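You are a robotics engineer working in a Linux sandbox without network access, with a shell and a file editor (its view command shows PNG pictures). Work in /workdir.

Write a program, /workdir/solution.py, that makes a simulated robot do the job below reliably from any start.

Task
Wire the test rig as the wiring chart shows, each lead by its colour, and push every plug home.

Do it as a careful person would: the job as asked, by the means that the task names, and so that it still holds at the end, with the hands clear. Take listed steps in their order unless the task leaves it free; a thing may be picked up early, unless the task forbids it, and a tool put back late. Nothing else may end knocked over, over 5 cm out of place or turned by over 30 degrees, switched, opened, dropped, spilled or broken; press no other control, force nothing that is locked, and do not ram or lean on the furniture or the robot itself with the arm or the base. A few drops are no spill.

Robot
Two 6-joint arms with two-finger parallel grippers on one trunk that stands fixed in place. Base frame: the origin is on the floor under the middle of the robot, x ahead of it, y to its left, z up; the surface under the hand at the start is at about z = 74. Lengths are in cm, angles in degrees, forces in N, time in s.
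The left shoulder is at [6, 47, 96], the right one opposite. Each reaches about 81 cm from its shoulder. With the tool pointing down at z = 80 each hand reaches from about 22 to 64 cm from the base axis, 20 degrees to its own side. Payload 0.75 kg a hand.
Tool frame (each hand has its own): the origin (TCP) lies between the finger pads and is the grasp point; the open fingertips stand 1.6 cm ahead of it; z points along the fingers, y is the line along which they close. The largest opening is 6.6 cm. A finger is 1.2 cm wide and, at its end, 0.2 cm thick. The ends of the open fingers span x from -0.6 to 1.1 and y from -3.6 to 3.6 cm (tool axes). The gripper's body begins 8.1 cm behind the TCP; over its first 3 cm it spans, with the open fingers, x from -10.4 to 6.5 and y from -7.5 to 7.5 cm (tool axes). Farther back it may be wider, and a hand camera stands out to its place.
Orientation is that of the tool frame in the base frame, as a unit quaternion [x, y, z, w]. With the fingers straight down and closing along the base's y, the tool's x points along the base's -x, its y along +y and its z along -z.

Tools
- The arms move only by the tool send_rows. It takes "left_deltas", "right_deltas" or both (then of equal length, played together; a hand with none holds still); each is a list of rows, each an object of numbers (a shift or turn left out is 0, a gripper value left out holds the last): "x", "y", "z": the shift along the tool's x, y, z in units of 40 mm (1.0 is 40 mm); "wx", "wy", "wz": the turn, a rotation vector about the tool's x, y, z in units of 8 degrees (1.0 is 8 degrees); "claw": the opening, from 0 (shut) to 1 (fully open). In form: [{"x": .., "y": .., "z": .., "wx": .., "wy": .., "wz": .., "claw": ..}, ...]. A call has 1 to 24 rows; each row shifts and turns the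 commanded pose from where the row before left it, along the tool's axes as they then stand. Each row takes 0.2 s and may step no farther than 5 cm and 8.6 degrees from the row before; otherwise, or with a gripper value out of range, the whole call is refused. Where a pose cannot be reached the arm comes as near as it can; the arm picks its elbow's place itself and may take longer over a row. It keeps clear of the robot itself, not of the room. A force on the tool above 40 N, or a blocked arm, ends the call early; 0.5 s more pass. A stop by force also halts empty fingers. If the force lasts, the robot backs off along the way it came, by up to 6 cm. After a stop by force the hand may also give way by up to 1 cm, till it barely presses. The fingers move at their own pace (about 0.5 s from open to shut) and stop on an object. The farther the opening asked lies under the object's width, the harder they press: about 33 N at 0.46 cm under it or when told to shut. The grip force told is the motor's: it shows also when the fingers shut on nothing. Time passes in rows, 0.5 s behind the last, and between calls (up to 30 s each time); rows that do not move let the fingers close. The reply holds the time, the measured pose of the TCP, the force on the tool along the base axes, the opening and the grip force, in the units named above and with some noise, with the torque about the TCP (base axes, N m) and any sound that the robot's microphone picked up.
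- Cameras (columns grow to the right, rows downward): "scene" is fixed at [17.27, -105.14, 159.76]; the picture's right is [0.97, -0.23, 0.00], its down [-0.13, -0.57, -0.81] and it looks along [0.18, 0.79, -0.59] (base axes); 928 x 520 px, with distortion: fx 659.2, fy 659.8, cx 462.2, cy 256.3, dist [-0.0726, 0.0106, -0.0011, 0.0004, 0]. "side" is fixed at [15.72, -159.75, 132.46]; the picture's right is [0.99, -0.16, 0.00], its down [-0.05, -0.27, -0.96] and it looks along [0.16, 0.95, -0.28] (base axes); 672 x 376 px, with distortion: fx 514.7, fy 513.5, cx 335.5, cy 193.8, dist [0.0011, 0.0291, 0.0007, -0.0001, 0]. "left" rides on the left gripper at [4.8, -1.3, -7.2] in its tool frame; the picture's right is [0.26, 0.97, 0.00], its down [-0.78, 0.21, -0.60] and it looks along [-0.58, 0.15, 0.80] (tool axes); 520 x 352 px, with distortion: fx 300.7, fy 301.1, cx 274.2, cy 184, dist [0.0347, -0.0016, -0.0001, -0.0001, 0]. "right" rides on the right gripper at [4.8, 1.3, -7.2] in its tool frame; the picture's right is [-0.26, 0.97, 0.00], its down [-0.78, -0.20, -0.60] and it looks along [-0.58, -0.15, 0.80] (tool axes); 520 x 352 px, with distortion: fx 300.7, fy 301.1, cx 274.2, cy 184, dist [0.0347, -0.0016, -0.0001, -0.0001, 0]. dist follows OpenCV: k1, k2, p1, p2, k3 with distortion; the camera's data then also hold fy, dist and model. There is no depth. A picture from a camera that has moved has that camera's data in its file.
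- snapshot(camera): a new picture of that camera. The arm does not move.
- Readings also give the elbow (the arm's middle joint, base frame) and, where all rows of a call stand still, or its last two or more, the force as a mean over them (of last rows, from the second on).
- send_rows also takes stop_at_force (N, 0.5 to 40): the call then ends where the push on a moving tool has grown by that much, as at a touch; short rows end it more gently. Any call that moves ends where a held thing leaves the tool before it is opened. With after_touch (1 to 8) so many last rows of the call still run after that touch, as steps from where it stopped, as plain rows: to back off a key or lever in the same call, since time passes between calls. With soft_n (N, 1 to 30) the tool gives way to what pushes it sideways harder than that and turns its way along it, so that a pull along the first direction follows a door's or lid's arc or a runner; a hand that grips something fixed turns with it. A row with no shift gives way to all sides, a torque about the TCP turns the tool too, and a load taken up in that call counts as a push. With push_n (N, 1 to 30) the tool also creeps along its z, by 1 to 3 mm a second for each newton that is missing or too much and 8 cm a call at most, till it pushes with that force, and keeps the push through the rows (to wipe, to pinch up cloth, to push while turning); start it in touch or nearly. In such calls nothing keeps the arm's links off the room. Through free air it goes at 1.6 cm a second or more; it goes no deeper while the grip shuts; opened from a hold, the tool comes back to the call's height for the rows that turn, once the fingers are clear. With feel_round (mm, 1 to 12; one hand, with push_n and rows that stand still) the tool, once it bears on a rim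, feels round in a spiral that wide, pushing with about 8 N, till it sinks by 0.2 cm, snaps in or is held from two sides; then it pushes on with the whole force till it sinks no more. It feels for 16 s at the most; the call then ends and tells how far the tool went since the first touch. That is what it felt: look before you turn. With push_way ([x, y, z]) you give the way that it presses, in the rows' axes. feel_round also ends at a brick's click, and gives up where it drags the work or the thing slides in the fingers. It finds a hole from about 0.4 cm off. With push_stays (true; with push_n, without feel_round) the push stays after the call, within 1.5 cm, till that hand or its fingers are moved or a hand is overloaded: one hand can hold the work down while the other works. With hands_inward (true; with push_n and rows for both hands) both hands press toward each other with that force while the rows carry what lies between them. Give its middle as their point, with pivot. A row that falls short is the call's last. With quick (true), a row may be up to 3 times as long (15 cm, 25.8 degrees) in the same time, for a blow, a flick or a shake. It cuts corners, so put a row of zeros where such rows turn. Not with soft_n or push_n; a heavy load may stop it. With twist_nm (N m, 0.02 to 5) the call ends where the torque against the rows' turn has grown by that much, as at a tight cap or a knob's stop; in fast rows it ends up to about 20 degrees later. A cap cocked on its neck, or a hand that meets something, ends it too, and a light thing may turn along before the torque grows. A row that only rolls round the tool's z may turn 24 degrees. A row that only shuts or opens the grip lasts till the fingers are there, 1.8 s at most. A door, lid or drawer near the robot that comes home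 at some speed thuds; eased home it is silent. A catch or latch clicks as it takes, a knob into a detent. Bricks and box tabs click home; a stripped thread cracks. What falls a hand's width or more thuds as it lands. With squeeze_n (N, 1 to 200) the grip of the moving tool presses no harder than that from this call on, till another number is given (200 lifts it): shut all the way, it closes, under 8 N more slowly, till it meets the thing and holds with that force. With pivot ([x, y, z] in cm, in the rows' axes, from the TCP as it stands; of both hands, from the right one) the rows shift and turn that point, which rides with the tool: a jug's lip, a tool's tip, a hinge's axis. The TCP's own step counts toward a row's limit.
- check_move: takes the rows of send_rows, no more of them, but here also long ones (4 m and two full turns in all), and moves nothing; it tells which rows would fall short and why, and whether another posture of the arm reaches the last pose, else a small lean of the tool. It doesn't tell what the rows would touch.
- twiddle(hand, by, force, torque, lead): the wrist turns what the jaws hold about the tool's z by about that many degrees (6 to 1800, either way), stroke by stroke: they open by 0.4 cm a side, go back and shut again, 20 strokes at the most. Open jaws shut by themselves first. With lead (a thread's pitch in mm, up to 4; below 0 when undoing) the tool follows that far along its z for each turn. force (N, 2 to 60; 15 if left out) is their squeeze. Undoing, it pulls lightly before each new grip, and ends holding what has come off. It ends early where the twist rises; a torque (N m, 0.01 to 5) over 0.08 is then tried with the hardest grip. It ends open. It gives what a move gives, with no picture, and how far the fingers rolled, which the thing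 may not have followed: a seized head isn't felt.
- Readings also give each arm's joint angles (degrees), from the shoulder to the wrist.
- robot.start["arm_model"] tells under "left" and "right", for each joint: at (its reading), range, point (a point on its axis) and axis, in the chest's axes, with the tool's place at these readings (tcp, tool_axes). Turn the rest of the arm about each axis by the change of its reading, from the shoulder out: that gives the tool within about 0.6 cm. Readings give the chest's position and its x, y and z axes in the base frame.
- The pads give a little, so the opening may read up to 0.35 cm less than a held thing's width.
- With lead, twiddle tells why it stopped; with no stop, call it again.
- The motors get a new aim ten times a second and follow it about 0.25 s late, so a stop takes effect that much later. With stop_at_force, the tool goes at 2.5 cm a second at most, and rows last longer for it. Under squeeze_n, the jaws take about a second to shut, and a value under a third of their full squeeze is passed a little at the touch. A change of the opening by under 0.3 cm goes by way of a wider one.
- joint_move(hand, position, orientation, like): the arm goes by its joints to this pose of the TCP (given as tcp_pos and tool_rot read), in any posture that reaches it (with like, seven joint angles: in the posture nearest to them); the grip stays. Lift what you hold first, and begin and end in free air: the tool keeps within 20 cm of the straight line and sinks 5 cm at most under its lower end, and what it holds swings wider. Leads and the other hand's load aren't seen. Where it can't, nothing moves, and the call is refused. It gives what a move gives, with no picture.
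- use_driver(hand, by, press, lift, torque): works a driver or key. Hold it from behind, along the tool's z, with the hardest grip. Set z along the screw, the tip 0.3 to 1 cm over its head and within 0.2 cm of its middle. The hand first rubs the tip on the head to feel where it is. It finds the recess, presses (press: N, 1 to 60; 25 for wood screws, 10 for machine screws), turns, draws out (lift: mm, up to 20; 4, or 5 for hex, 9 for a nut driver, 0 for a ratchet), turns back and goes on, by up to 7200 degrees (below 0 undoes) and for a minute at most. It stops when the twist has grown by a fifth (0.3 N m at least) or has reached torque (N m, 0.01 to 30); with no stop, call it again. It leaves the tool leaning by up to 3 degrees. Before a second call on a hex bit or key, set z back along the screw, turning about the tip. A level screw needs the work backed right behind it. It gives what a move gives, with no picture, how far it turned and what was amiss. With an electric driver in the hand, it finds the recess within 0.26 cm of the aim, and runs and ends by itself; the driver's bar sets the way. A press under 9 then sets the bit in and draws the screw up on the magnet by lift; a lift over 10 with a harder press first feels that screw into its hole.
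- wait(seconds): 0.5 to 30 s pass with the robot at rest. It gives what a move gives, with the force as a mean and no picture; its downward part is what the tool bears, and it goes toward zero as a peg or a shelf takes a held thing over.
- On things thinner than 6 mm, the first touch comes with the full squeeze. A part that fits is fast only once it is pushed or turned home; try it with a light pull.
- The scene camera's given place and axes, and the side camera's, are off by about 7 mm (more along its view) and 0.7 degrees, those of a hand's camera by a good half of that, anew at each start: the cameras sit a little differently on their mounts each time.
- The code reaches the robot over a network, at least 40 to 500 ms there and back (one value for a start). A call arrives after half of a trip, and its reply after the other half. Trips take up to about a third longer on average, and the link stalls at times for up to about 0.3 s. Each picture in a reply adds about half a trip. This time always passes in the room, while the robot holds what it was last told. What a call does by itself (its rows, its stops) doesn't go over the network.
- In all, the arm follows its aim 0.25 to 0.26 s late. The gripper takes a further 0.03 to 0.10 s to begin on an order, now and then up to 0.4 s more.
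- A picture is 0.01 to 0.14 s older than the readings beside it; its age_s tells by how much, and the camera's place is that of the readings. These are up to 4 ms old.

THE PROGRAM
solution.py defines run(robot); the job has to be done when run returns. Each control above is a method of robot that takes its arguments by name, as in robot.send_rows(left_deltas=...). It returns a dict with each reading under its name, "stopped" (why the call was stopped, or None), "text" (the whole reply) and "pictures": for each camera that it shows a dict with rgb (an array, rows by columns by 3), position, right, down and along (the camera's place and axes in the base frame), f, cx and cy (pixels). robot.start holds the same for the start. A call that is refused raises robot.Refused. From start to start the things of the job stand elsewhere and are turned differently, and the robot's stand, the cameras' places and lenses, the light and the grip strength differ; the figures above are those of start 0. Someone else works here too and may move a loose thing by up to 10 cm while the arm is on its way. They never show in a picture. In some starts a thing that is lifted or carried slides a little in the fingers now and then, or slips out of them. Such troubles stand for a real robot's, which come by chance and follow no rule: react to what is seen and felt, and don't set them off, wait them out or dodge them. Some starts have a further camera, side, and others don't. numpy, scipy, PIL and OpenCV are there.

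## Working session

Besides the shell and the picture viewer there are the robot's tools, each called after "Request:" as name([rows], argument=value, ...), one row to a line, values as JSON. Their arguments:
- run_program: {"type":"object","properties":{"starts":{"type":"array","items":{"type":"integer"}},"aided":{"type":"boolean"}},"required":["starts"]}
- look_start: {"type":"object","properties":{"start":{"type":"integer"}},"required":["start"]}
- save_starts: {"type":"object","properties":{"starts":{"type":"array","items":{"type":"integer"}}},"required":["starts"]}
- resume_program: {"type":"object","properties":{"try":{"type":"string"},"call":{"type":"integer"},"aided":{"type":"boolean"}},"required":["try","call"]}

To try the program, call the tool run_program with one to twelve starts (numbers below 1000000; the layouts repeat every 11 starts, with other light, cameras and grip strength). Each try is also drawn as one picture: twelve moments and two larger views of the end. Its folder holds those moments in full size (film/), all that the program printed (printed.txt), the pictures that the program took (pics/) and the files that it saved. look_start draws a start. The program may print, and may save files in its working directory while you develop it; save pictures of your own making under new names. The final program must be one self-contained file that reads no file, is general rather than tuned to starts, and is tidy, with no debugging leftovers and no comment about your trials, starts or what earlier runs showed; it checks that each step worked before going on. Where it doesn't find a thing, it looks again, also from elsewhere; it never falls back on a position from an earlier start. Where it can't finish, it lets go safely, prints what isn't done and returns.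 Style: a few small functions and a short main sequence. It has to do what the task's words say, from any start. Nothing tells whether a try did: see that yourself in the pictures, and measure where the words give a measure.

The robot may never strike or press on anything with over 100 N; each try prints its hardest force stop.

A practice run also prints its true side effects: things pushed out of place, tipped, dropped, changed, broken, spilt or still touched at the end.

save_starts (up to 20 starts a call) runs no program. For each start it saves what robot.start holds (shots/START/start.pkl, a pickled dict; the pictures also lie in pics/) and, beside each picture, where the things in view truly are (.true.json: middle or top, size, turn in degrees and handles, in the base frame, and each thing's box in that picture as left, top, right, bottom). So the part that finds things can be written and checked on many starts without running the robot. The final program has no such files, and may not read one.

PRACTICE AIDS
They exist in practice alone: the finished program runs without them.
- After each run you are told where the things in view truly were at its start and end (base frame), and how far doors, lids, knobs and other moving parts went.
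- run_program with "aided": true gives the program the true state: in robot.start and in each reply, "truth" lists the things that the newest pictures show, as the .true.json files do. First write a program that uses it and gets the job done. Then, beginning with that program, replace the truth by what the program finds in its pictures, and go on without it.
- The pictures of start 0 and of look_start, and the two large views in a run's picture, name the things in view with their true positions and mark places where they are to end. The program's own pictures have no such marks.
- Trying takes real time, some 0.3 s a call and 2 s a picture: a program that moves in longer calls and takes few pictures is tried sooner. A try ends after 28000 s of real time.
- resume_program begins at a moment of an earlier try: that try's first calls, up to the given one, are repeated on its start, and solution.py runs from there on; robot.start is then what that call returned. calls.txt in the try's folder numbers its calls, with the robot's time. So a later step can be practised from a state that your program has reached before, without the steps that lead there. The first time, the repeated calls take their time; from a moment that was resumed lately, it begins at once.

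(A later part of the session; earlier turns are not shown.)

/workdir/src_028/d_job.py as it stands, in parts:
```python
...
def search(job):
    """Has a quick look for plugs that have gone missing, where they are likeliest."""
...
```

View /workdir/v/a.png

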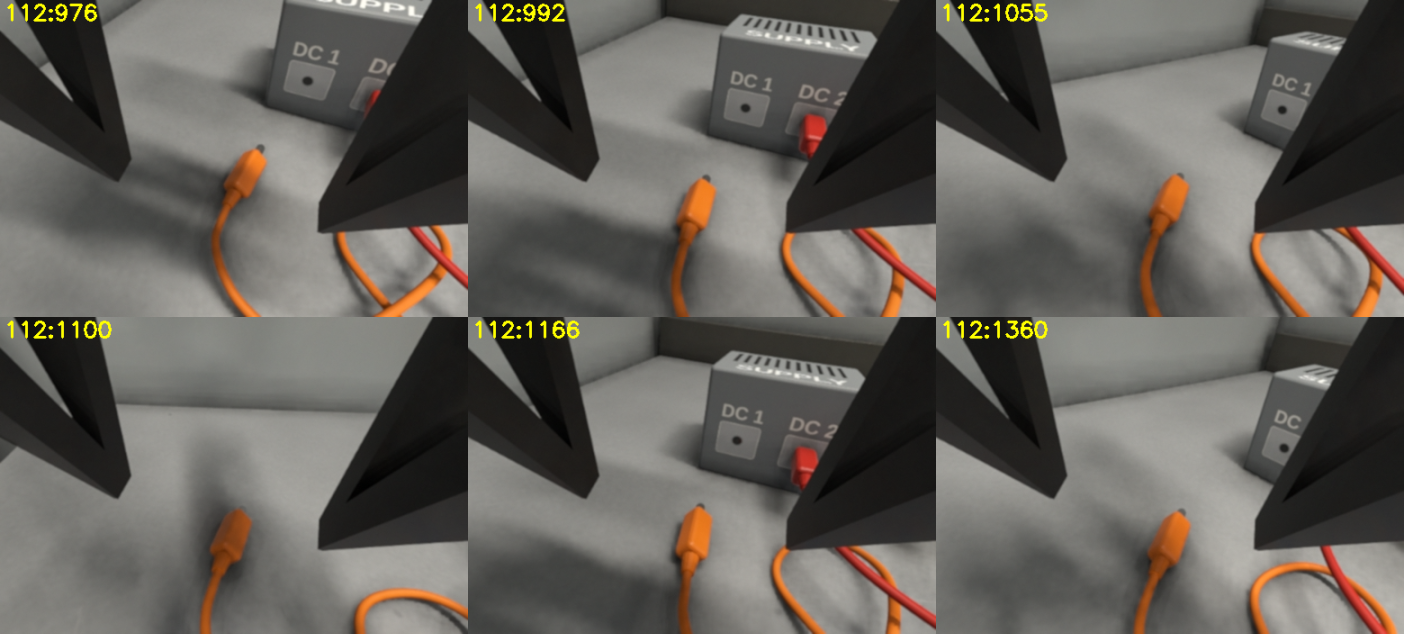

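```bash
cd /workdir && cat src/a_head.py src/b2_plugs.py
```

```text
"""Wires the test rig as its wiring chart shows.

Each hand calibrates itself against the rig's sockets, so all work is planned in the rig's
frame: the origin is on the table under the controller's middle socket, x points into the
sockets, y to the left and z up. Lengths are in cm. Poses are 4x4 matrices. A plug's frame
sits in the middle of its body, with x towards its nose.
"""
from collections import Counter, namedtuple
from copy import copy
from functools import cache
from itertools import combinations, product

import cv2
import numpy as np
from scipy.spatial.transform import Rotation

TABLE_Z, TIME_LIMIT = 74.0, 2600

# The make of the rig: each device's middle, width, height with its knobs, face colour and kinds of socket.
GREY, YELLOW, WHITE = (115, 118, 120), (205, 165, 20), (205, 203, 198)
BLACK, BLUE, STEEL = (42, 43, 47), (28, 75, 150), (150, 152, 156)
DEVICES = [
    ("SUPPLY", 37.96, 9.47, 7.47, GREY, ("dc", "dc")),
    ("SCANNER", 26.45, 9.18, 9.7, YELLOW, ("dc", "net")),
    ("CAMERA", 16.70, 5.86, 9.7, WHITE, ("usb",)),
    ("CONTROLLER", 0.0, 23.0, 8.12, BLACK, ("dc", "net", "usb", "usb", "net")),
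    ("FORCE", -16.70, 5.85, 6.25, BLUE, ("usb",)),
    ("DRIVE", -26.41, 9.08, 10.0, BLACK, ("net", "jack")),
    ("STOP", -36.32, 6.30, 9.7, YELLOW, ("jack",)),
]
SOCKET_PITCH, SOCKET_Z, PLATE, FOOT_Z = 4.4, 3.15, (2.85, 2.46), 0.11
Socket = namedtuple("Socket", "name kind face y")
SOCKETS = [Socket(f"{name} socket {i + 1}", kind, face, middle + SOCKET_PITCH * ((len(kinds) - 1) / 2 - i))
           for name, middle, _, _, face, kinds in DEVICES for i, kind in enumerate(kinds)]

# The make of the plugs: the body's width and height, the nose's length, the hole's width and height.
Make = namedtuple("Make", "width height nose hole")
MAKES = {
    "dc": Make(1.3, 1.3, 1.0, (0.63, 0.63)),
    "jack": Make(1.2, 1.2, 1.4, (0.42, 0.42)),
    "usb": Make(1.8, 1.2, 1.0, (1.34, 0.57)),
    "net": Make(1.6, 1.4, 1.4, (1.31, 0.91)),
    "usb on edge": Make(1.2, 1.8, 1.0, (0.57, 1.34)),
    "net on edge": Make(1.4, 1.6, 1.4, (0.91, 1.31)),
}
BODY, RELIEF, ROUNDING, CABLE_WIDTH, CABLE_LENGTH = 2.8, 1.0, 0.22, 0.4, 38.0
# The middle and half the width of each lead's range of hues.
HUES = {"red": (0, 13), "orange": (25, 13), "yellow": (58, 20), "green": (130, 26), "blue": (215, 26), "purple": (268, 26)}
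COLOURS = [*HUES, "white"]
LOOKALIKES = {"yellow": YELLOW, "white": WHITE, "blue": BLUE}


# ---------------------------------------------------------------- geometry

def pose(rotation=np.eye(3), position=(0, 0, 0)):
    matrix = np.eye(4)
    matrix[:3, :3], matrix[:3, 3] = rotation, position
    return matrix


def shift(x=0.0, y=0.0, z=0.0):
    return pose(position=(x, y, z))


def turn(axis, degrees):
    return pose(Rotation.from_euler(axis, degrees, degrees=True).as_matrix())


def nudge(step):
    """The pose for a rotation vector followed by a shift."""
    return pose(cv2.Rodrigues(np.array(step[:3], float))[0], step[3:])


def step_between(start, end):
    """The rotation vector and shift that lead from one pose to another, in the first one's axes."""
    change = np.linalg.solve(start, end)
    return np.r_[Rotation.from_matrix(change[:3, :3]).as_rotvec(), change[:3, 3]]


def carry(frame, points):
    return np.asarray(points, float) @ frame[:3, :3].T + frame[:3, 3]


def unit(vectors):
    return vectors / (np.linalg.norm(vectors, axis=-1, keepdims=True) + 1e-9)


def heading(frame):
    return np.degrees(np.arctan2(frame[1, 0], frame[0, 0]))


def dip(frame):
    return -np.degrees(np.arcsin(frame[2, 0]))


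def distance(first, second):
    return np.linalg.norm(first[:3, 3] - second[:3, 3])


def grid(*axes):
    """All combinations of the values given for each axis, one to a row."""
    return np.stack(np.meshgrid(*axes, indexing="ij"), -1).reshape(-1, len(axes))


def spread(degrees, centimetres):
    """The covariance of a pose step from its standard deviations."""
    return np.diag(np.r_[np.radians(np.broadcast_to(degrees, 3)), np.broadcast_to(centimetres, 3)] ** 2)


def derivative(function, at, delta=1e-4):
    base = function(at)
    return np.stack([(function(at + delta * axis) - base) / delta for axis in np.eye(len(at))], -1)


def tool_pose(position, yaw=0.0, tilt=0.0):
    """Fingers down, leaning forward by tilt, with the hand's camera behind them."""
    return shift(*position) @ turn("z", yaw) @ turn("y", 180 - tilt)


def straight_line(start, end, pace):
    """Tool poses at most so far apart; the hand never turns by way of facing the robot."""
    down = turn("y", 180)
    first, last = (np.r_[Rotation.from_matrix((each @ down)[:3, :3]).as_euler("ZYX"), each[:3, 3]] for each in (start, end))
    count = int(max(np.linalg.norm((last - first)[3:]) / pace, np.degrees(np.linalg.norm((last - first)[:3])) / 7)) + 1
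    return [pose(Rotation.from_euler("ZYX", point[:3]).as_matrix(), point[3:]) @ down
            for point in np.linspace(first, last, count + 1)[1:]]


# ---------------------------------------------------------------- colours

def table_points(view):
    """Where each pixel's ray meets the table, roughly; rays that miss it give far points."""
    rows, columns = np.indices(view.clear.shape)
    lens = view.picture
    rays = np.dstack([(columns - lens["cx"]) / lens["f"], (rows - lens["cy"]) / lens["f"], np.ones(rows.shape)])
    rays = rays @ view.pose[:3, :3].T
    return view.pose[:3, 3] - rays * view.pose[2, 3] / np.minimum(rays[..., 2:], -1e-3)


def hue_maps(balanced):
    """How much each pixel of a white-balanced image looks like each hue (0 to 1), and how vivid it is."""
    hue = cv2.cvtColor(balanced.astype(np.float32), cv2.COLOR_RGB2HSV)[..., 0]
    vivid = np.ptp(balanced, axis=2) / (balanced.max(2) + 0.15)
    maps = {}
    for colour, (centre, width) in HUES.items():
        off = abs((hue - centre + 180) % 360 - 180)
        maps[colour] = np.clip(vivid / 0.5, 0, 1) * np.clip((width - off) / 5 + 0.5, 0, 1)
    return maps, vivid


def stands_out(grey, width, ratio):
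    """Where something narrower than so many pixels is brighter than both its sides by this ratio (0 to 1)."""
    ground = cv2.morphologyEx(grey, cv2.MORPH_OPEN, np.ones((int(width) | 1,) * 2, np.uint8))
    return np.clip((grey / (ground + 1) - ratio) / 0.12, 0, 1)


def brighter(grey, ground, width):
    """How much brighter each pixel is than the ground within so many pixels usually is (0 to 1)."""
    small = cv2.resize(ground.astype(np.uint8), None, fx=0.25, fy=0.25)
    around = cv2.resize(cv2.medianBlur(small, int(width / 4) | 1), grey.shape[::-1]).astype(np.float32)
    return np.clip((grey - around) / np.minimum(0.3 * around, 0.8 * (256 - around)), 0, 1)


def colour_maps(view):
    """For each lead's colour, how much each pixel looks like it (0 to 1)."""
    floor = table_points(view)
    rgb, grey = view.rgb, view.rgb.mean(2)
    plain = (floor[..., 0] < -0.5) & (floor[..., 0] > -32) & (view.clear > 0)
    plain &= (np.ptp(rgb, axis=2) < 0.3 * grey) & (grey > 60)
    table = np.median(rgb[plain], axis=0) if plain.sum() > 500 else np.full(3, 150.0)
    maps, vivid = hue_maps(rgb / table)
    total, share = cv2.blur(np.dstack([grey * plain, plain]), (61, 61)).transpose(2, 0, 1)
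    ground = np.where(plain, grey, np.maximum(total / (share + 1e-3), table.mean()))
    pale, scale = np.clip((0.25 - vivid) / 0.08, 0, 1), 300 / view.pose[2, 3]
    maps["white"] = pale * brighter(grey, ground, 100)
    crisp = np.maximum(stands_out(grey, scale, 1.06), stands_out(grey, 2.3 * scale, 1.22))
    maps["surely white"] = np.minimum(np.maximum(maps["white"], pale * brighter(grey, ground, 2.2 * scale)), crisp)
    return {colour: values.astype(np.float32) for colour, values in maps.items()}


# ---------------------------------------------------------------- the chart

CHART_PITCH, CHART_RIM, CHART_GAP, CHART_BLOCK, CHART_SCALE = 2.23, 0.5, 0.2, 6.55, 4


def chart_pattern():
    """A picture of the chart's row of devices, and the column of each socket's plug symbol in it."""
    card, strips, columns = (215, 210, 200), [], []
    for *_, colour, kinds in DEVICES:
        strips.append(np.tile(card, (round(100 * CHART_GAP), 1)))
        left = sum(map(len, strips)) / 100 + CHART_RIM
        columns += [left + CHART_PITCH * (i + 0.5) for i in range(len(kinds))]
        strips.append(np.tile(colour, (round(100 * (CHART_PITCH * len(kinds) + 2 * CHART_RIM)), 1)))
    row = np.concatenate(strips + [np.tile(card, (100, 1))]).astype(np.float32)
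    pattern = np.tile(row, (round(CHART_SCALE * CHART_BLOCK) + 4, 1, 1))
    pattern[:2] = pattern[-2:] = card
    size = round(CHART_SCALE * len(row) / 100), len(pattern)
    return cv2.resize(pattern, size, interpolation=cv2.INTER_AREA), np.array(columns)


def find_chart(view):
    """The frame of the chart's row of devices: at its upper left corner, with y to the left and z up."""
    pattern, _ = chart_pattern()
    left, up = np.meshgrid(np.arange(38, -38, -1 / CHART_SCALE), np.arange(33, 13, -1 / CHART_SCALE))
    plane = np.dstack([0 * left, left, up])
    image = np.where(view.clear[..., None] > 0, view.rgb, view.rgb.mean((0, 1)))
    best = (0.45, None)
    for distance in np.arange(7, 20):
        for yaw in np.arange(-16, 17, 2):
            card = shift(distance) @ turn("z", yaw) @ turn("y", 30)
            scores = cv2.matchTemplate(sample(image, view.project(carry(card, plane))), pattern, cv2.TM_CCOEFF_NORMED)
            if scores.max() > best[0]:
                corner = plane[np.unravel_index(scores.argmax(), scores.shape)]
                best = scores.max(), card @ shift(*corner + np.array([0, 0.5, -1.5]) / CHART_SCALE)
    return best[1]


def symbol_colours(view):
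    """The colour of each socket's plug symbol on the chart, or None where this view doesn't show it."""
    chart = find_chart(view)
    if chart is None:
        return [None] * len(SOCKETS)
    columns = chart_pattern()[1]
    symbols = view.project(carry(chart, [[(0, -column, dz - CHART_BLOCK) for dz in (-0.4, 0, 0.4)] for column in columns]))
    paper = view.project(carry(chart, [(0, -column - 1.1, -CHART_BLOCK - 1.6) for column in columns]))
    if not view.sees(paper).any():
        return [None] * len(SOCKETS)
    balanced = sample(view.rgb, symbols) / np.median(sample(view.rgb, paper[view.sees(paper)]), axis=0)
    maps, vivid = hue_maps(balanced)
    maps["white"] = (vivid < 0.2) & (balanced.mean(2) > 0.7)
    scores = np.array([maps[colour].mean(1) for colour in COLOURS]).T
    return [COLOURS[row.argmax()] if row.max() > 0.5 and seen.all() else None
            for row, seen in zip(scores, view.sees(symbols))]


# ---------------------------------------------------------------- the plugs

Plug = namedtuple("Plug", "colour kind pose quality view")


def body_corners(kind, inset=0.0):
    make = MAKES[kind]
    half = np.array([BODY, make.width, make.height]) / 2 - inset
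    return half * (np.indices((2, 2, 2)).reshape(3, 8).T * 2 - 1)


def seated(socket, gap=0.0, above=0.0):
    """The pose of a plug that is home in a socket, or so far before and above that."""
    return shift(-BODY / 2 - gap, socket.y, SOCKET_Z + above)


def beside_body(points, eye, kind, margin=0.08):
    """Whether an eye sees these points beside a plug's body, all given in the plug's frame."""
    sight = points[:, None] + np.linspace(-4, 4, 41)[:, None] * unit(eye - points)[:, None]
    return ~(abs(sight) < body_corners(kind).max(0) + margin).all(2).any(1)


def plug_outline(frame, kind):
    """The silhouette of a plug's rounded body and its strain relief, for a pose in the camera's axes."""
    eye = np.linalg.inv(frame)[:3, 3]
    corners = body_corners(kind, ROUNDING)
    in_camera = carry(frame, corners)
    flat = (in_camera[:, :2] / in_camera[:, 2:]).astype(np.float32)
    hull = corners[cv2.convexHull(flat * 100, returnPoints=False)[:, 0]]
    rows = []
    for start, end in zip(hull, np.roll(hull, -1, 0)):
        out = unit(np.cross(end - start, start - eye))
        out *= np.sign(out @ start)
        count = int(np.linalg.norm(end - start) / 0.2) + 1
        rows += [(point + ROUNDING * out, end - start, out) for point in np.linspace(start, end, count)]
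    rows = np.array(rows)
    tail = np.c_[-BODY / 2 - np.linspace(0.2, 2.0, 8), np.zeros((8, 2))]
    from_tail = np.linalg.norm(np.cross(tail - eye, unit(rows[:, :1] - eye)), axis=2).min(1)
    out = unit(np.cross((1, 0, 0), eye))
    relief = np.array([((-BODY / 2 - back, 0, 0) + way * out * (0.42 - 0.15 * back), (1, 0, 0), way * out)
                       for back in np.linspace(0.45, 0.9, 3) * RELIEF for way in (1, -1)])
    rows = np.concatenate([rows[from_tail > 0.5], relief[beside_body(relief[:, 0], eye, kind)]])
    return Outline(*rows.transpose(1, 0, 2), -np.ones((len(rows), 1)), np.ones(len(rows)))


class Tint:
    """A view as it shows one lead's colour; what other leads cover counts as hidden."""

    def __init__(self, view, colour, kind):
        self.view, self.colour, self.kind = copy(view), colour, kind
        others = np.max([view.maps[other] for other in HUES if other != colour], axis=0)
        self.likeness = view.maps[colour]
        self.view.clear = view.clear * (others < 0.7)
        self.edges = 100 * (np.log(view.rgb.mean(2) + 20) * 2 if colour == "white" else self.likeness)

    def share(self, pixels):
        """How much of the colour these pixels show, along their last axis; hidden ones count as doubtful."""
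        seen = self.view.sees(pixels)
        return ((sample(self.likeness, pixels) * seen).sum(-1) + 0.25) / (seen.sum(-1) + 0.5)

    def fit(self, guess, covariance, reach):
        """Refines a plug's pose in the camera's axes."""
        return fit_outline(self.view, self.edges, guess, lambda frame: plug_outline(frame, self.kind), covariance,
                           (reach, reach * 0.6, 3, 2))

    def filled(self, frame):
        """How well the colour fills the body of a plug, given in the camera's axes."""
        return self.share(self.view.pixels(frame, plug_probes(self.kind)[0]))

    def solid(self, frame):
        """The same for close views, where white plugs are too large to stand out from their surroundings."""
        return 1.0 if self.colour == "white" else self.filled(frame)

    def trailing(self, frame):
        """How well the colour goes on behind a plug, given in the camera's axes."""
        tail = np.array([(-BODY / 2 - back, side, 0) for back in np.linspace(0.3, 1.9, 9) for side in (-0.1, 0.1)])
        return self.share(self.view.pixels(frame, tail[beside_body(tail, np.linalg.inv(frame)[:3, 3], self.kind)]))


def plug_probes(kind):
    """Points on a plug's body, on its tail, off its ends and along each of its sides."""
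    make = MAKES[kind]
    side, top = make.width / 2, make.height / 2
    body = [(x, y, top - 0.1) for x in np.linspace(-1.15, 1.15, 6) for y in np.linspace(-1, 1, 3) * (side - 0.22)]
    tail = [(-BODY / 2 - back, 0, -0.05 * back) for back in (0.5, 0.8, 1.1, 1.5, 2.0, 2.5)]
    ends = [(x, y, top) for x in (1.8, 2.3) for y in (-0.4, 0.4)] + [(x, y, 0) for x in (-2.2, -2.7) for y in (-0.7, 0.7)]
    sides = [[(x, y, 0) for x in np.linspace(-1.4, 1.4, 4)] for y in (-side - 0.7, side + 0.7)]
    return [np.array(points) for points in (body, tail, ends, *sides)]


def guess_plugs(tint, spot):
    """Lying poses near a spot that explain a colour well, each with how well it does."""
    offsets = np.linspace(-1.2, 1.2, 11)
    yaw, x, y = grid(np.arange(0, 360, 8), offsets + spot[0], offsets + spot[1]).T
    turns = Rotation.from_euler("z", yaw[:, None], degrees=True).as_matrix()
    places = np.c_[x, y, np.full(len(x), MAKES[tint.kind].height / 2)]
    pixels = [tint.view.project(probes @ turns.transpose(0, 2, 1) + places[:, None]) for probes in plug_probes(tint.kind)]
    body, tail, ends, *sides = map(tint.share, pixels)
    score = body + 0.5 * tail - 0.6 * ends - 0.5 * np.min(sides, 0) - 0.1 * np.max(sides, 0)
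    score += 0.3 * (tint.view.sees(pixels[0]).mean(1) - 1)
    apart = np.linalg.norm(places - places[score.argmax()], axis=1) > 1.1
    return [(pose(turns[best], places[best]), score[best]) for best in (score.argmax(), (score * apart).argmax())]


def thick_spots(tint):
    """Places on the table where a colour is wider than a cable."""
    view, cell = tint.view, 0.125
    eye = view.pose[:3, 3]
    radius = min(1.8 * eye[2], 40)
    x, y = np.meshgrid(np.arange(eye[0] - radius / 2, min(eye[0] + radius, 0), cell),
                       np.arange(eye[1] - radius, eye[1] + radius, cell))
    cells = np.dstack([x, y, np.full(x.shape, 0.65)])
    shown = sample(tint.likeness * view.clear, view.project(cells), cv2.BORDER_CONSTANT) > 0.5
    shown &= np.hypot(x - eye[0], y - eye[1]) < radius
    mask = cv2.morphologyEx(shown.astype(np.uint8), cv2.MORPH_CLOSE, np.ones((3, 3), np.uint8))
    depth = cv2.distanceTransform(np.pad(mask, 1), cv2.DIST_L2, 5)[1:-1, 1:-1] * cell
    depth, spots = cv2.GaussianBlur(depth, (0, 0), 1.0), []
    while depth.max() > 0.38 and len(spots) < 8:
        spots.append(cells[np.unravel_index(depth.argmax(), depth.shape)])
        depth[np.hypot(x - spots[-1][0], y - spots[-1][1]) < 1.4] = 0
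    return spots


def likelihood(tint, fit):
    """How well a fitted plug matches the picture (0 to 1); a side that touches its twin shows no edge."""
    outline = plug_outline(fit.pose, tint.kind)
    shown = tint.view.sees(tint.view.pixels(fit.pose, outline.points))
    merged = sample(tint.likeness, tint.view.pixels(fit.pose, outline.points + 0.25 * outline.outward)) > 0.6
    edges = min(fit.share / (1 - min(0.7 * (merged & shown).sum() / max(shown.sum(), 1), 0.25)), 1)
    return edges * min(shown.mean() / 0.8, 1)


def lying_plug(tint, guess):
    """The pose and quality of a plug that lies about here, turned round if its cable leaves by the other end."""
    view = tint.view
    reach = max(4, 100 / np.linalg.norm(guess[:3, 3] - view.pose[:3, 3]))
    fit = tint.fit(np.linalg.solve(view.pose, guess), spread((3, 2, 8), (0.4, 0.4, 0.06)), reach)
    ends = fit.pose, fit.pose @ turn("z", 180)
    trailing = [tint.trailing(end) for end in ends]
    if trailing[1] - trailing[0] > np.interp(guess[0, 3], (-7, -4), (0, 0.4)) * guess[0, 0]:
        fit = tint.fit(ends[1], spread((3, 2, 5), (0.3, 0.3, 0.06)), 4)
    return view.pose @ fit.pose, likelihood(tint, fit) * tint.filled(fit.pose) * min(0.5 + np.ptp(trailing), 1)


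def shapes(kind):
    """The ways that a kind of plug can lie and look, each with its likelihood."""
    return [(shape, 1.0 if shape == kind else 0.85) for shape in MAKES if shape.startswith(kind)]


def find_plugs(view, colour, kind, least):
    """The plugs of one colour that lie on the table in this view, the clearest first."""
    if view.pose[0, 3] > -1:
        return []
    tint, guesses, fitted, plugs = Tint(view, colour, kind), [], [], []
    scored = [each for spot in thick_spots(tint) for each in guess_plugs(tint, spot)]
    for guess, score in sorted(scored, key=lambda each: -each[1]):
        if score > 0.6 and guess[0, 3] < -0.6 and all(distance(guess, other) > 0.8 for other in guesses):
            guesses.append(guess)
    for shape, weight in shapes(kind):
        tint = Tint(view, colour, shape)
        for guess in guesses:
            found, quality = lying_plug(tint, shift(z=MAKES[shape].height / 2 - guess[2, 3]) @ guess)
            fitted.append(Plug(colour, kind, found, weight * quality, view))
    for plug in sorted(fitted, key=lambda each: -each.quality):
        if plug.quality > least and not any(overlap(plug, other) for other in plugs):
            plugs.append(plug)
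    return plugs


def overlap(plug, other):
    x, y, _ = abs(np.linalg.solve(plug.pose, other.pose)[:3, 3])
    return x < BODY - 0.3 and y < 0.8 * MAKES[plug.kind].width


def plug_in_depth(view, plug):
    """The true pose of a plug that was taken to lie on the table, from a second view; None if that doesn't show it.

    A white plug's edges are faint against the table, so it takes more to overrule the first view.
    """
    sight = plug.view.pose[:3, 3] - plug.pose[:3, 3]
    flat = shift(*plug.pose[:3, 3]) @ turn("z", heading(plug.pose))
    faint = plug.colour == "white"
    best, raised = (0.4, plug.pose if faint and plug.quality > 0.45 else None), 0.6 if faint else 0.8
    for shape, weight in shapes(plug.kind):
        tint = Tint(view, plug.colour, shape)
        for height, pitch in [(0, 0), *grid(np.arange(0.4, 3.7, 0.5), (0, 20, -20))]:
            guess = np.linalg.solve(view.pose, shift(*sight * height / sight[2]) @ flat @ turn("y", pitch))
            fit = tint.fit(guess, spread((12, 10, 8), 0.25) if height else spread((4, 4, 6), (0.25, 0.25, 0.06)), 7)
            quality = weight * likelihood(tint, fit) * tint.solid(fit.pose) * (raised if height else 1)
            if quality > best[0] and abs(dip(view.pose @ fit.pose)) < 35:
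                best = quality, view.pose @ fit.pose
    note("depth", best[0], best[1] is not None and step_between(flat, best[1]) * (57, 57, 57, 1, 1, 1))
    return best[1]


def held_plug(view, plug, expected):
    """The pose in the camera's axes of a plug between the fingers, which may have slid or tipped there; or None."""
    tint = Tint(view, plug.colour, plug.kind)
    best = (0.35, None)
    for along, up, pitch in [(0, 0, 0), (0.5, 0, 0), (-0.5, 0, 0), (0, -0.4, 0), (0, 0, 15), (0, 0, -15)]:
        guess = expected @ shift(along, 0, up) @ turn("y", pitch)
        fit = tint.fit(guess, spread((1, 4, 1), (0.25, 0.04, 0.15)), 9)
        quality = fit.share * tint.solid(fit.pose) * (0.9 if along or up or pitch else 1)
        if quality > best[0]:
            best = quality, fit.pose
    note("held", best[0])
    return best[1]


def socket_gap(view, socket, colour):
    """How far a plug stands out of its socket: infinite if it is gone, None if this view doesn't tell."""
    tint, home = Tint(view, colour, socket.kind), np.linalg.solve(view.pose, seated(socket))
    hole = view.project([(0, socket.y + y, SOCKET_Z + z) for y in (-0.1, 0.1) for z in (-0.1, 0.1)])
    sight = unit(np.linalg.inv(home)[:3, 3])
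    if not tint.view.sees(hole).all() or home[2, 3] > 27 or sight[0] > -0.25 or sight[2] < 0.25:
        return None
    plate = view.project([(0, socket.y + y, SOCKET_Z + 0.9) for y in (-1.15, 1.15)])
    if tint.share(hole) < 0.3 and sample(view.rgb, hole).mean() < 0.6 * sample(view.rgb, plate).mean():
        return np.inf
    if home[2, 3] > 22 or not view.sees(view.pixels(home, body_corners(socket.kind))).all():
        return None
    fits = [tint.fit(home @ shift(-gap), spread((1.5, 4, 4), (0.3, 0.1, 0.03)), 6) for gap in (0, 0.6)]
    fit = fits[0] if fits[0].agreeing > 0.9 * fits[1].agreeing else fits[1]
    front = carry(view.pose @ fit.pose, (BODY / 2, 0, 0))
    note("seat", socket.name, fit.agreeing, fit.share, tint.filled(fit.pose), front - (0, socket.y, SOCKET_Z), heading(view.pose @ fit.pose), home[2, 3])
    return -front[0] - 0.08 * (colour == "white") if fit.share > 0.5 and fit.agreeing >= 15 else None
```

```bash
cd /workdir && cat > t49.py <<'E'
import glob,re,sys
W={'orange':1.3,'red':1.3,'yellow':1.2,'blue':1.6,'green':1.6,'white':1.8,'purple':1.8}
for run in sys.argv[1:]:
  for f in sorted(glob.glob(f'runs/{run}_start*/notes.txt')):
    col=None; out=[]
    for l in open(f):
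        m=re.search(r'DO (left|right) .*?(-?\d+\.\d+) .*?(orange|red|yellow|blue|green|white|purple)',l)
        if m: col=m.group(3); along=float(m.group(2))
        m=re.search(r'\bgrip (\d+\.\d+)',l)
        if m and col and along>-1.4:
            o=float(m.group(1))
            if not -0.23<o-W[col]<0.05: out.append(f'{col[:2]}{o:.2f}')
    print(f.split('/')[1],' '.join(out))
E
python t49.py 024 025 026; head -c 1200 runs/026_start*9/notes.txt | head -20
```

```text
024_start44 
024_start45 
024_start46 
024_start47 
024_start48 
024_start49 
024_start50 
024_start51 
024_start52 
024_start53 
024_start54 pu1.10 pu1.09 pu2.00 pu1.12
025_start55 
025_start56 
025_start57 
025_start58 
025_start59 
025_start60 
025_start61 
025_start62 
025_start63 
025_start64 
025_start65 
026_start66 
026_start67 
026_start68 
026_start69 
026_start70 
026_start71 
026_start72 
026_start73 
026_start74 
026_start75 
026_start76 
026_start87 
20 chart ['orange', 'red', 'orange', 'blue', 'white', 'red', 'blue', 'white', 'purple', 'green', 'purple', 'green', 'yellow', 'yellow']
20 survey  missing 14
20 over  unclear 0
49 survey or(-6,11,22) or(-4,5,20) re(-5,33,32) re(-8,38,30) bl(-10,20,-8) bl(-9,27,-6) wh(-3,-8,5) wh(-2,-15,4)? pu(-11,2,-16) pu(-12,-4,-17) gr(-7,-37,-33) gr(-4,-32,-33) ye(-12,-19,27) ye(-10,-24,23) missing 0
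49 survey or(-6,11,22) or(-4,5,20) re(-5,33,32) re(-8,38,30) bl(-10,20,-8) bl(-9,27,-6) wh(-3,-8,5) wh(-2,-15,4)? pu(-11,2,-16) pu(-12,-4,-17) gr(-7,-37,-33) gr(-4,-32,-33) ye(-12,-19,27) ye(-10,-24,23) missing 0
49 over bl>re@-22,29 bl>re@-13,27 ye>gr@-19,-22 ye>gr@-22,-23 ye>gr@-20,-29 ye>gr@-13,-26 unclear 0
49 order 20.39 ye(-19/-24>-43/-48) pu(2/-4>-20/-26) or(11/5>3/-2) bl re or wh pu gr ye
49 PLAN 0 yellow DRIVE socket 2 [-10. -24.] t 71 20
52 over bl>re@-22,29 bl>re@-13,27 ye>gr@-19,-22 ye>gr@-22,-23 ye>gr@-20,-29 ye>gr@-13,-26 unclear 0
52 order 19.89 ye(-19/-24>-43/-48) pu(2/-4>-20/-26) or(11/5>3/-2) bl re or wh pu gr ye
54 depth 0.89 [ 2.32 -0.74  0.38  0.03  0.11  0.01]
54 DO right (-0.40 16 False) True True 0.00 yellow [-10.26 -24.33   0.61] 26.07 -0.75 (CLEAR [ -7.  -48.5])
58 down [ 0
```

```bash
cd /workdir && cat src/c_arm.py
```

```text
# ---------------------------------------------------------------- the arms

JOINTS = [0, 1, 3, 4, 5, 6]
# How far a joint's command leads it when it moves, and how far each N cm of load bends it.
FRICTION_PLAY = np.radians([0.17, 0.8, 0.5, 0.1, 0.15, 0.1])
SOFTNESS = np.radians(0.01) / np.array([1.4, 5.0, 4.0, 1.5, 3.0, 1.0])
# What a hand has to learn: its joints' offsets, its camera's mount and where the rig stands.
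CALIBRATION_SPREAD = np.r_[np.radians([1.2, 0.8, 0.6, 4.0, 1.8, 2.5]), np.radians([0.35] * 3), [0.35] * 3,
                           np.radians([0.15, 0.15, 2.0]), 3.0, 3.0, 0.25]
VIEW_SLACK = spread(0.08, 0.03)
FULL_OPENING, TRAVEL_HEIGHT = 6.6, 9.0


class Mishap(Exception):
    """A step didn't work out."""


class Arm:
    """One arm, moved in the rig's frame and corrected by what its camera sees."""

    def __init__(self, robot, side, rig_guess):
        self.robot, self.side, self.rig_guess = robot, side, rig_guess
        self.sign = 1 if side == "left" else -1
        model = robot.start["arm_model"][side]
        chest = pose(np.array(robot.start["chest axes"]).T, robot.start["chest position"])
        self.pivots = carry(chest, model["point"])[JOINTS]
        self.axes = unit(np.array(model["axis"])[JOINTS]) @ chest[:3, :3].T
        self.rest = np.radians(model["at"])[JOINTS]
        self.limits = np.radians(model["range"])[JOINTS]
        self.rest_pose = chest @ pose(Rotation.from_matrix(np.array(model["tool_axes"]).T).as_matrix(), model["tcp"])
        self.read(robot.start)
        self.lead, self.strain, self.told, self.sounds = np.zeros(6), np.zeros(6), None, Counter()
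        camera = View(robot.start["pictures"][side], self.joints, self.opening).reported
        self.mount = np.linalg.solve(self.reported, camera)
        self.forget()

    def forget(self):
        self.calibration, self.skew, self.surprises = np.zeros(18), 0.0, 0
        self.covariance = np.diag(CALIBRATION_SPREAD ** 2)

    def read(self, reply):
        side = self.side
        self.reply = reply
        self.reported = pose(Rotation.from_quat(reply[side + "_tool_rot"]).as_matrix(), reply[side + "_tcp_pos"])
        self.joints = np.radians(reply[side + "_joint angles"])[JOINTS]
        self.opening = reply[side + "_gripper_width"]
        self.force = np.array(reply[side + "_force"])

    # Kinematics

    def chain(self, joints):
        """The tool's pose in the base frame, and how each joint turns and shifts it along its own axes."""
        frame, pivots, axes = np.eye(4), [], []
        for pivot, axis, angle in zip(self.pivots, self.axes, joints - self.rest):
            pivots.append(carry(frame, pivot))
            axes.append(frame[:3, :3] @ axis)
            rotation = cv2.Rodrigues(axis * angle)[0]
            frame = frame @ pose(rotation, pivot - rotation @ pivot)
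        tool, axes = frame @ self.rest_pose, np.array(axes)
        return tool, np.c_[axes @ tool[:3, :3], np.cross(axes, tool[:3, 3] - pivots) @ tool[:3, :3]].T

    def correction(self, joints, calibration):
        """Takes a pose as reported at these joint readings to the true one in the rig's frame."""
        rig = self.rig_guess @ nudge(calibration[12:])
        return np.linalg.solve(rig, self.chain(joints + calibration[:6])[0]) @ np.linalg.inv(self.chain(joints)[0])

    @property
    def tool(self):
        return self.correction(self.joints, self.calibration) @ self.reported

    @property
    def flipped(self):
        return self.joints[4] < 0 or abs(self.joints[3]) > np.radians(125)

    @property
    def shoulder(self):
        return carry(np.linalg.inv(self.rig_guess @ nudge(self.calibration[12:])), self.pivots[1])

    def tool_in_camera(self, calibration=None):
        calibration = self.calibration if calibration is None else calibration
        return np.linalg.inv(self.mount @ nudge(calibration[6:12]))

    def camera(self, view, calibration):
        return self.correction(view.joints, calibration) @ view.reported @ nudge(calibration[6:12])

    def solve(self, target):
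        """The joint readings for a true tool pose, elbow up; one that is too far off is drawn nearer."""
        goal = self.rig_guess @ nudge(self.calibration[12:]) @ target
        wrist = carry(goal, np.linalg.solve(self.rest_pose, np.r_[self.pivots[4], 1])[:3])
        shoulder, elbow, rest_wrist = self.pivots[[1, 2, 4]]
        upper, fore = np.linalg.norm(elbow - shoulder), np.linalg.norm(rest_wrist - elbow)

        def posture(point):
            dx, dy, dz = point - shoulder
            length = np.sqrt(dx * dx + dy * dy + dz * dz)
            lift = np.arccos(np.clip((upper ** 2 + length ** 2 - fore ** 2) / (2 * upper * length), -1, 1))
            bend = np.arccos(np.clip((upper ** 2 + fore ** 2 - length ** 2) / (2 * upper * fore), -1, 1))
            return np.array([-self.sign * np.arctan2(dy, dx), -np.arcsin(dz / length) - lift, bend * -1])

        excess = unit(wrist - shoulder) * max(np.linalg.norm(wrist - shoulder) - (upper + fore - 1.2), 0)
        goal, wrist = shift(*-excess) @ goal, wrist - excess
        joints = np.r_[self.rest[:3] + posture(wrist) - posture(rest_wrist), 0, 0, 0]
        straight = self.chain(joints)[0][:3, :3]
        roll, pitch = self.chain(joints)[1][:3, 3], self.chain(joints)[1][:3, 4]
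        frame = np.c_[pitch, np.cross(roll, pitch), roll]
        angles = Rotation.from_matrix(frame.T @ straight.T @ goal[:3, :3] @ frame).as_euler("ZXZ")
        joints[3:] = angles * (1, 1, np.sign(self.chain(joints)[1][:3, 5] @ roll))
        for _ in range(3):
            tool, slope = self.chain(joints)
            joints += np.linalg.solve(slope.T @ slope + 1e-4 * np.eye(6), slope.T @ step_between(tool, goal))
        return joints - self.calibration[:6]

    def margin(self, target, twist=80, bend=33):
        """How far a pose stays from the joints' ends, a stretched elbow and a wrist that may flip, in degrees."""
        joints = self.solve(target)
        room = np.minimum(joints - self.limits[:, 0], self.limits[:, 1] - joints).min()
        elbow, forearm, wrist = np.degrees(joints[2:5])
        return min(np.degrees(room), elbow - bend, twist - abs(forearm), wrist - max(10, 0.6 * abs(forearm) - 33))

    # Motion

    def send(self, rows):
        for first in range(0, len(rows), 24):
            try:
                self.read(self.robot.send_rows(**{self.side + "_deltas": rows[first:first + 24]}))
            except self.robot.Refused as refusal:
                raise Mishap(refusal) from refusal
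            self.sounds.update(sound for sound in ("snap", "pop") if sound in self.reply["text"].partition("heard")[2])
            if self.reply["stopped"]:
                self.lead, self.strain = np.zeros(6), np.zeros(6)
                raise Mishap(self.reply["stopped"])

    def move(self, *targets, pace=3.0, claw=None, push=0.0):
        """Goes straight through true tool poses, taking up each joint's friction as it reverses.

        On the last leg the joints are wound up so as to push squarely towards the rig, by so many N.
        A tool that is pushing goes on from where it was told to be.
        """
        start, joints = self.told if self.strain.any() else (self.tool, self.solve(self.tool))
        aims, strain = [joints + self.lead + self.strain], self.strain
        for target in targets:
            line = straight_line(start, target, pace)
            for count, point in enumerate(line, 1):
                change = self.solve(point) - joints
                change[(change * self.lead <= 0) & (abs(change) < np.radians(0.12))] = 0
                lead = np.where(change != 0, np.sign(change) * FRICTION_PLAY, self.lead)
                if len(aims) == 1 and abs(lead - self.lead).max() > np.radians(0.3):
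                    aims.append(joints + lead + strain)
                joints, self.lead = joints + change, lead
                if target is targets[-1]:
                    load = self.chain(joints + self.calibration[:6])[1][3:].T @ (push * target[0, :3])
                    self.strain = strain * (1 - count / len(line)) + SOFTNESS * load * count / len(line)
                aims.append(joints + lead + self.strain)
            start = target
        self.told = start, joints
        commands = [self.chain(aim)[0] for aim in aims]
        rows = [row for pair in zip(commands, commands[1:]) for row in rows_for(step_between(*pair))]
        if claw is not None:
            rows[0]["claw"] = claw / FULL_OPENING
        self.send(rows)

    def travel(self, target, height=TRAVEL_HEIGHT, **options):
        """Goes to a pose by way of free air, above the plugs and back from the rig."""
        ends = self.tool, target
        raised = [shift(min(-6.5 - end[0, 3], 0), 0, max(height - end[2, 3], 0)) @ end for end in ends]
        self.move(*(raised if distance(*ends) > 4 else []), target, pace=4, **options)

    def grip(self, opening):
        self.send([{"claw": float(np.clip(opening / FULL_OPENING, 0, 1))}])

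    def unwind(self, target):
        """Swings a wrist that has flipped over back to its usual posture, at a pose in free air."""
        joints = self.solve(target)
        goal = self.chain(joints)[0]
        try:
            self.read(self.robot.joint_move(hand=self.side, position=goal[:3, 3].tolist(),
                                            orientation=Rotation.from_matrix(goal[:3, :3]).as_quat().tolist(),
                                            like=np.insert(np.degrees(joints), 2, 0).tolist()))
        except self.robot.Refused as refusal:
            raise Mishap(refusal) from refusal

    # Looking

    def picture(self):
        view = View(self.robot.snapshot(camera=self.side)["pictures"][self.side], self.joints, self.opening)
        view.pose = self.camera(view, self.calibration)
        return view

    def learn(self, predict, measured, information):
        """Updates the calibration from a measured pose that predict() derives from it."""
        start = estimate = self.calibration
        for _ in range(3):
            slope = derivative(lambda trial: step_between(measured, predict(trial)), estimate)
            error = step_between(measured, predict(estimate)) + slope @ (start - estimate)
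            doubt = slope @ self.covariance @ slope.T + np.linalg.inv(information + 1e-4 * np.eye(6))
            gain = self.covariance @ slope.T @ np.linalg.inv(doubt)
            estimate = start - gain @ error
        self.calibration, self.covariance = estimate, self.covariance - gain @ slope @ self.covariance

    def learn_mount(self, views):
        """Finds how the camera sits from the outline of the open fingers."""
        view = View(views[0].picture, views[0].joints, views[0].opening)
        backdrop = np.percentile([other.rgb.mean(2) for other in views], 75, axis=0)
        image = (100 * np.log(backdrop + 60)).astype(np.float32)
        outline = finger_outline(view.opening)
        fit = fit_outline(view, image, self.tool_in_camera(), lambda _: outline, spread(0.35, 0.5),
                          (30, 24, 16, 10, 6, 3, 3))
        if fit.share > 0.6:
            self.learn(self.tool_in_camera, fit.pose, fit.information)
        return fit.share > 0.6

    def register(self, view):
        """Matches the rig's sockets in a view and places the view; tells whether it did.

        The calibration learns from each match, but from an unlikely one only if several come in a row.
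        """
        def predict(calibration):
            return np.linalg.inv(self.camera(view, calibration))

        guess = predict(self.calibration)
        view.pose = np.linalg.inv(guess)
        slope = derivative(lambda trial: step_between(guess, predict(trial)), self.calibration)
        lever = derivative(lambda step: step_between(guess, nudge(step) @ guess), np.zeros(6))
        slack = lever @ VIEW_SLACK @ lever.T
        covariance = slope @ self.covariance @ slope.T + slack
        seen = RIG.points[view.sees(view.project(RIG.points))]
        if len(seen) < 30:
            return False
        wander = derivative(lambda step: view.pixels(guess @ nudge(step), seen), np.zeros(6))
        doubt = np.sqrt(np.median(np.einsum("nij,jk,nik->n", wander, covariance, wander)))
        for widening, least_points, least_share in ((1, 30, 0.5), (8, 60, 0.75)):
            allowed = widening ** 2 * covariance
            starts = [guess] if widening * doubt < 3 else rig_guesses(view, guess, allowed, int(min(3 * widening * doubt, 200)))
            fits = [fit_outline(view, view.rgb, start, lambda _: RIG, allowed, (7, 4, 3, 2)) for start in starts]
            fit = max(fits, key=lambda each: each.agreeing)
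            note("reg", widening, round(doubt, 1), fit.agreeing, round(fit.share, 2), np.round(view.pose[:3, 3] - np.linalg.inv(fit.pose)[:3, 3], 2), quiet=fit.share > 0.6 and widening == 1)
            if fit.agreeing >= least_points and fit.share >= least_share:
                step = step_between(guess, fit.pose)
                self.surprises = self.surprises + 1 if step @ np.linalg.solve(covariance, step) > 60 else 0
                note("surprise", self.surprises, quiet=not self.surprises)
                if 0 < self.surprises < 3:
                    view.pose = np.linalg.inv(fit.pose)
                    return True
                self.covariance = self.covariance * (16 if self.surprises and doubt < 3 else 1)
                self.learn(predict, fit.pose, np.linalg.inv(np.linalg.inv(fit.information + 1e-4 * np.eye(6)) + slack))
                view.pose = self.camera(view, self.calibration)
                return True
            if doubt > 3:
                break
        return False

    def past_fingers(self, view):
        return view.without(self.tool_in_camera(), finger_solids(view.opening))


def rows_for(step):
    """Rows of send_rows for one step of the commanded pose."""
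    count = int(max(np.linalg.norm(step[3:]) / 4.6, np.degrees(np.linalg.norm(step[:3])) / 8.2)) + 1
    part = step / count
    values = np.r_[np.degrees(part[:3]) / 8, part[3:] / 4]
    return [dict(zip(("wx", "wy", "wz", "x", "y", "z"), map(float, values))) for _ in range(count)]
```

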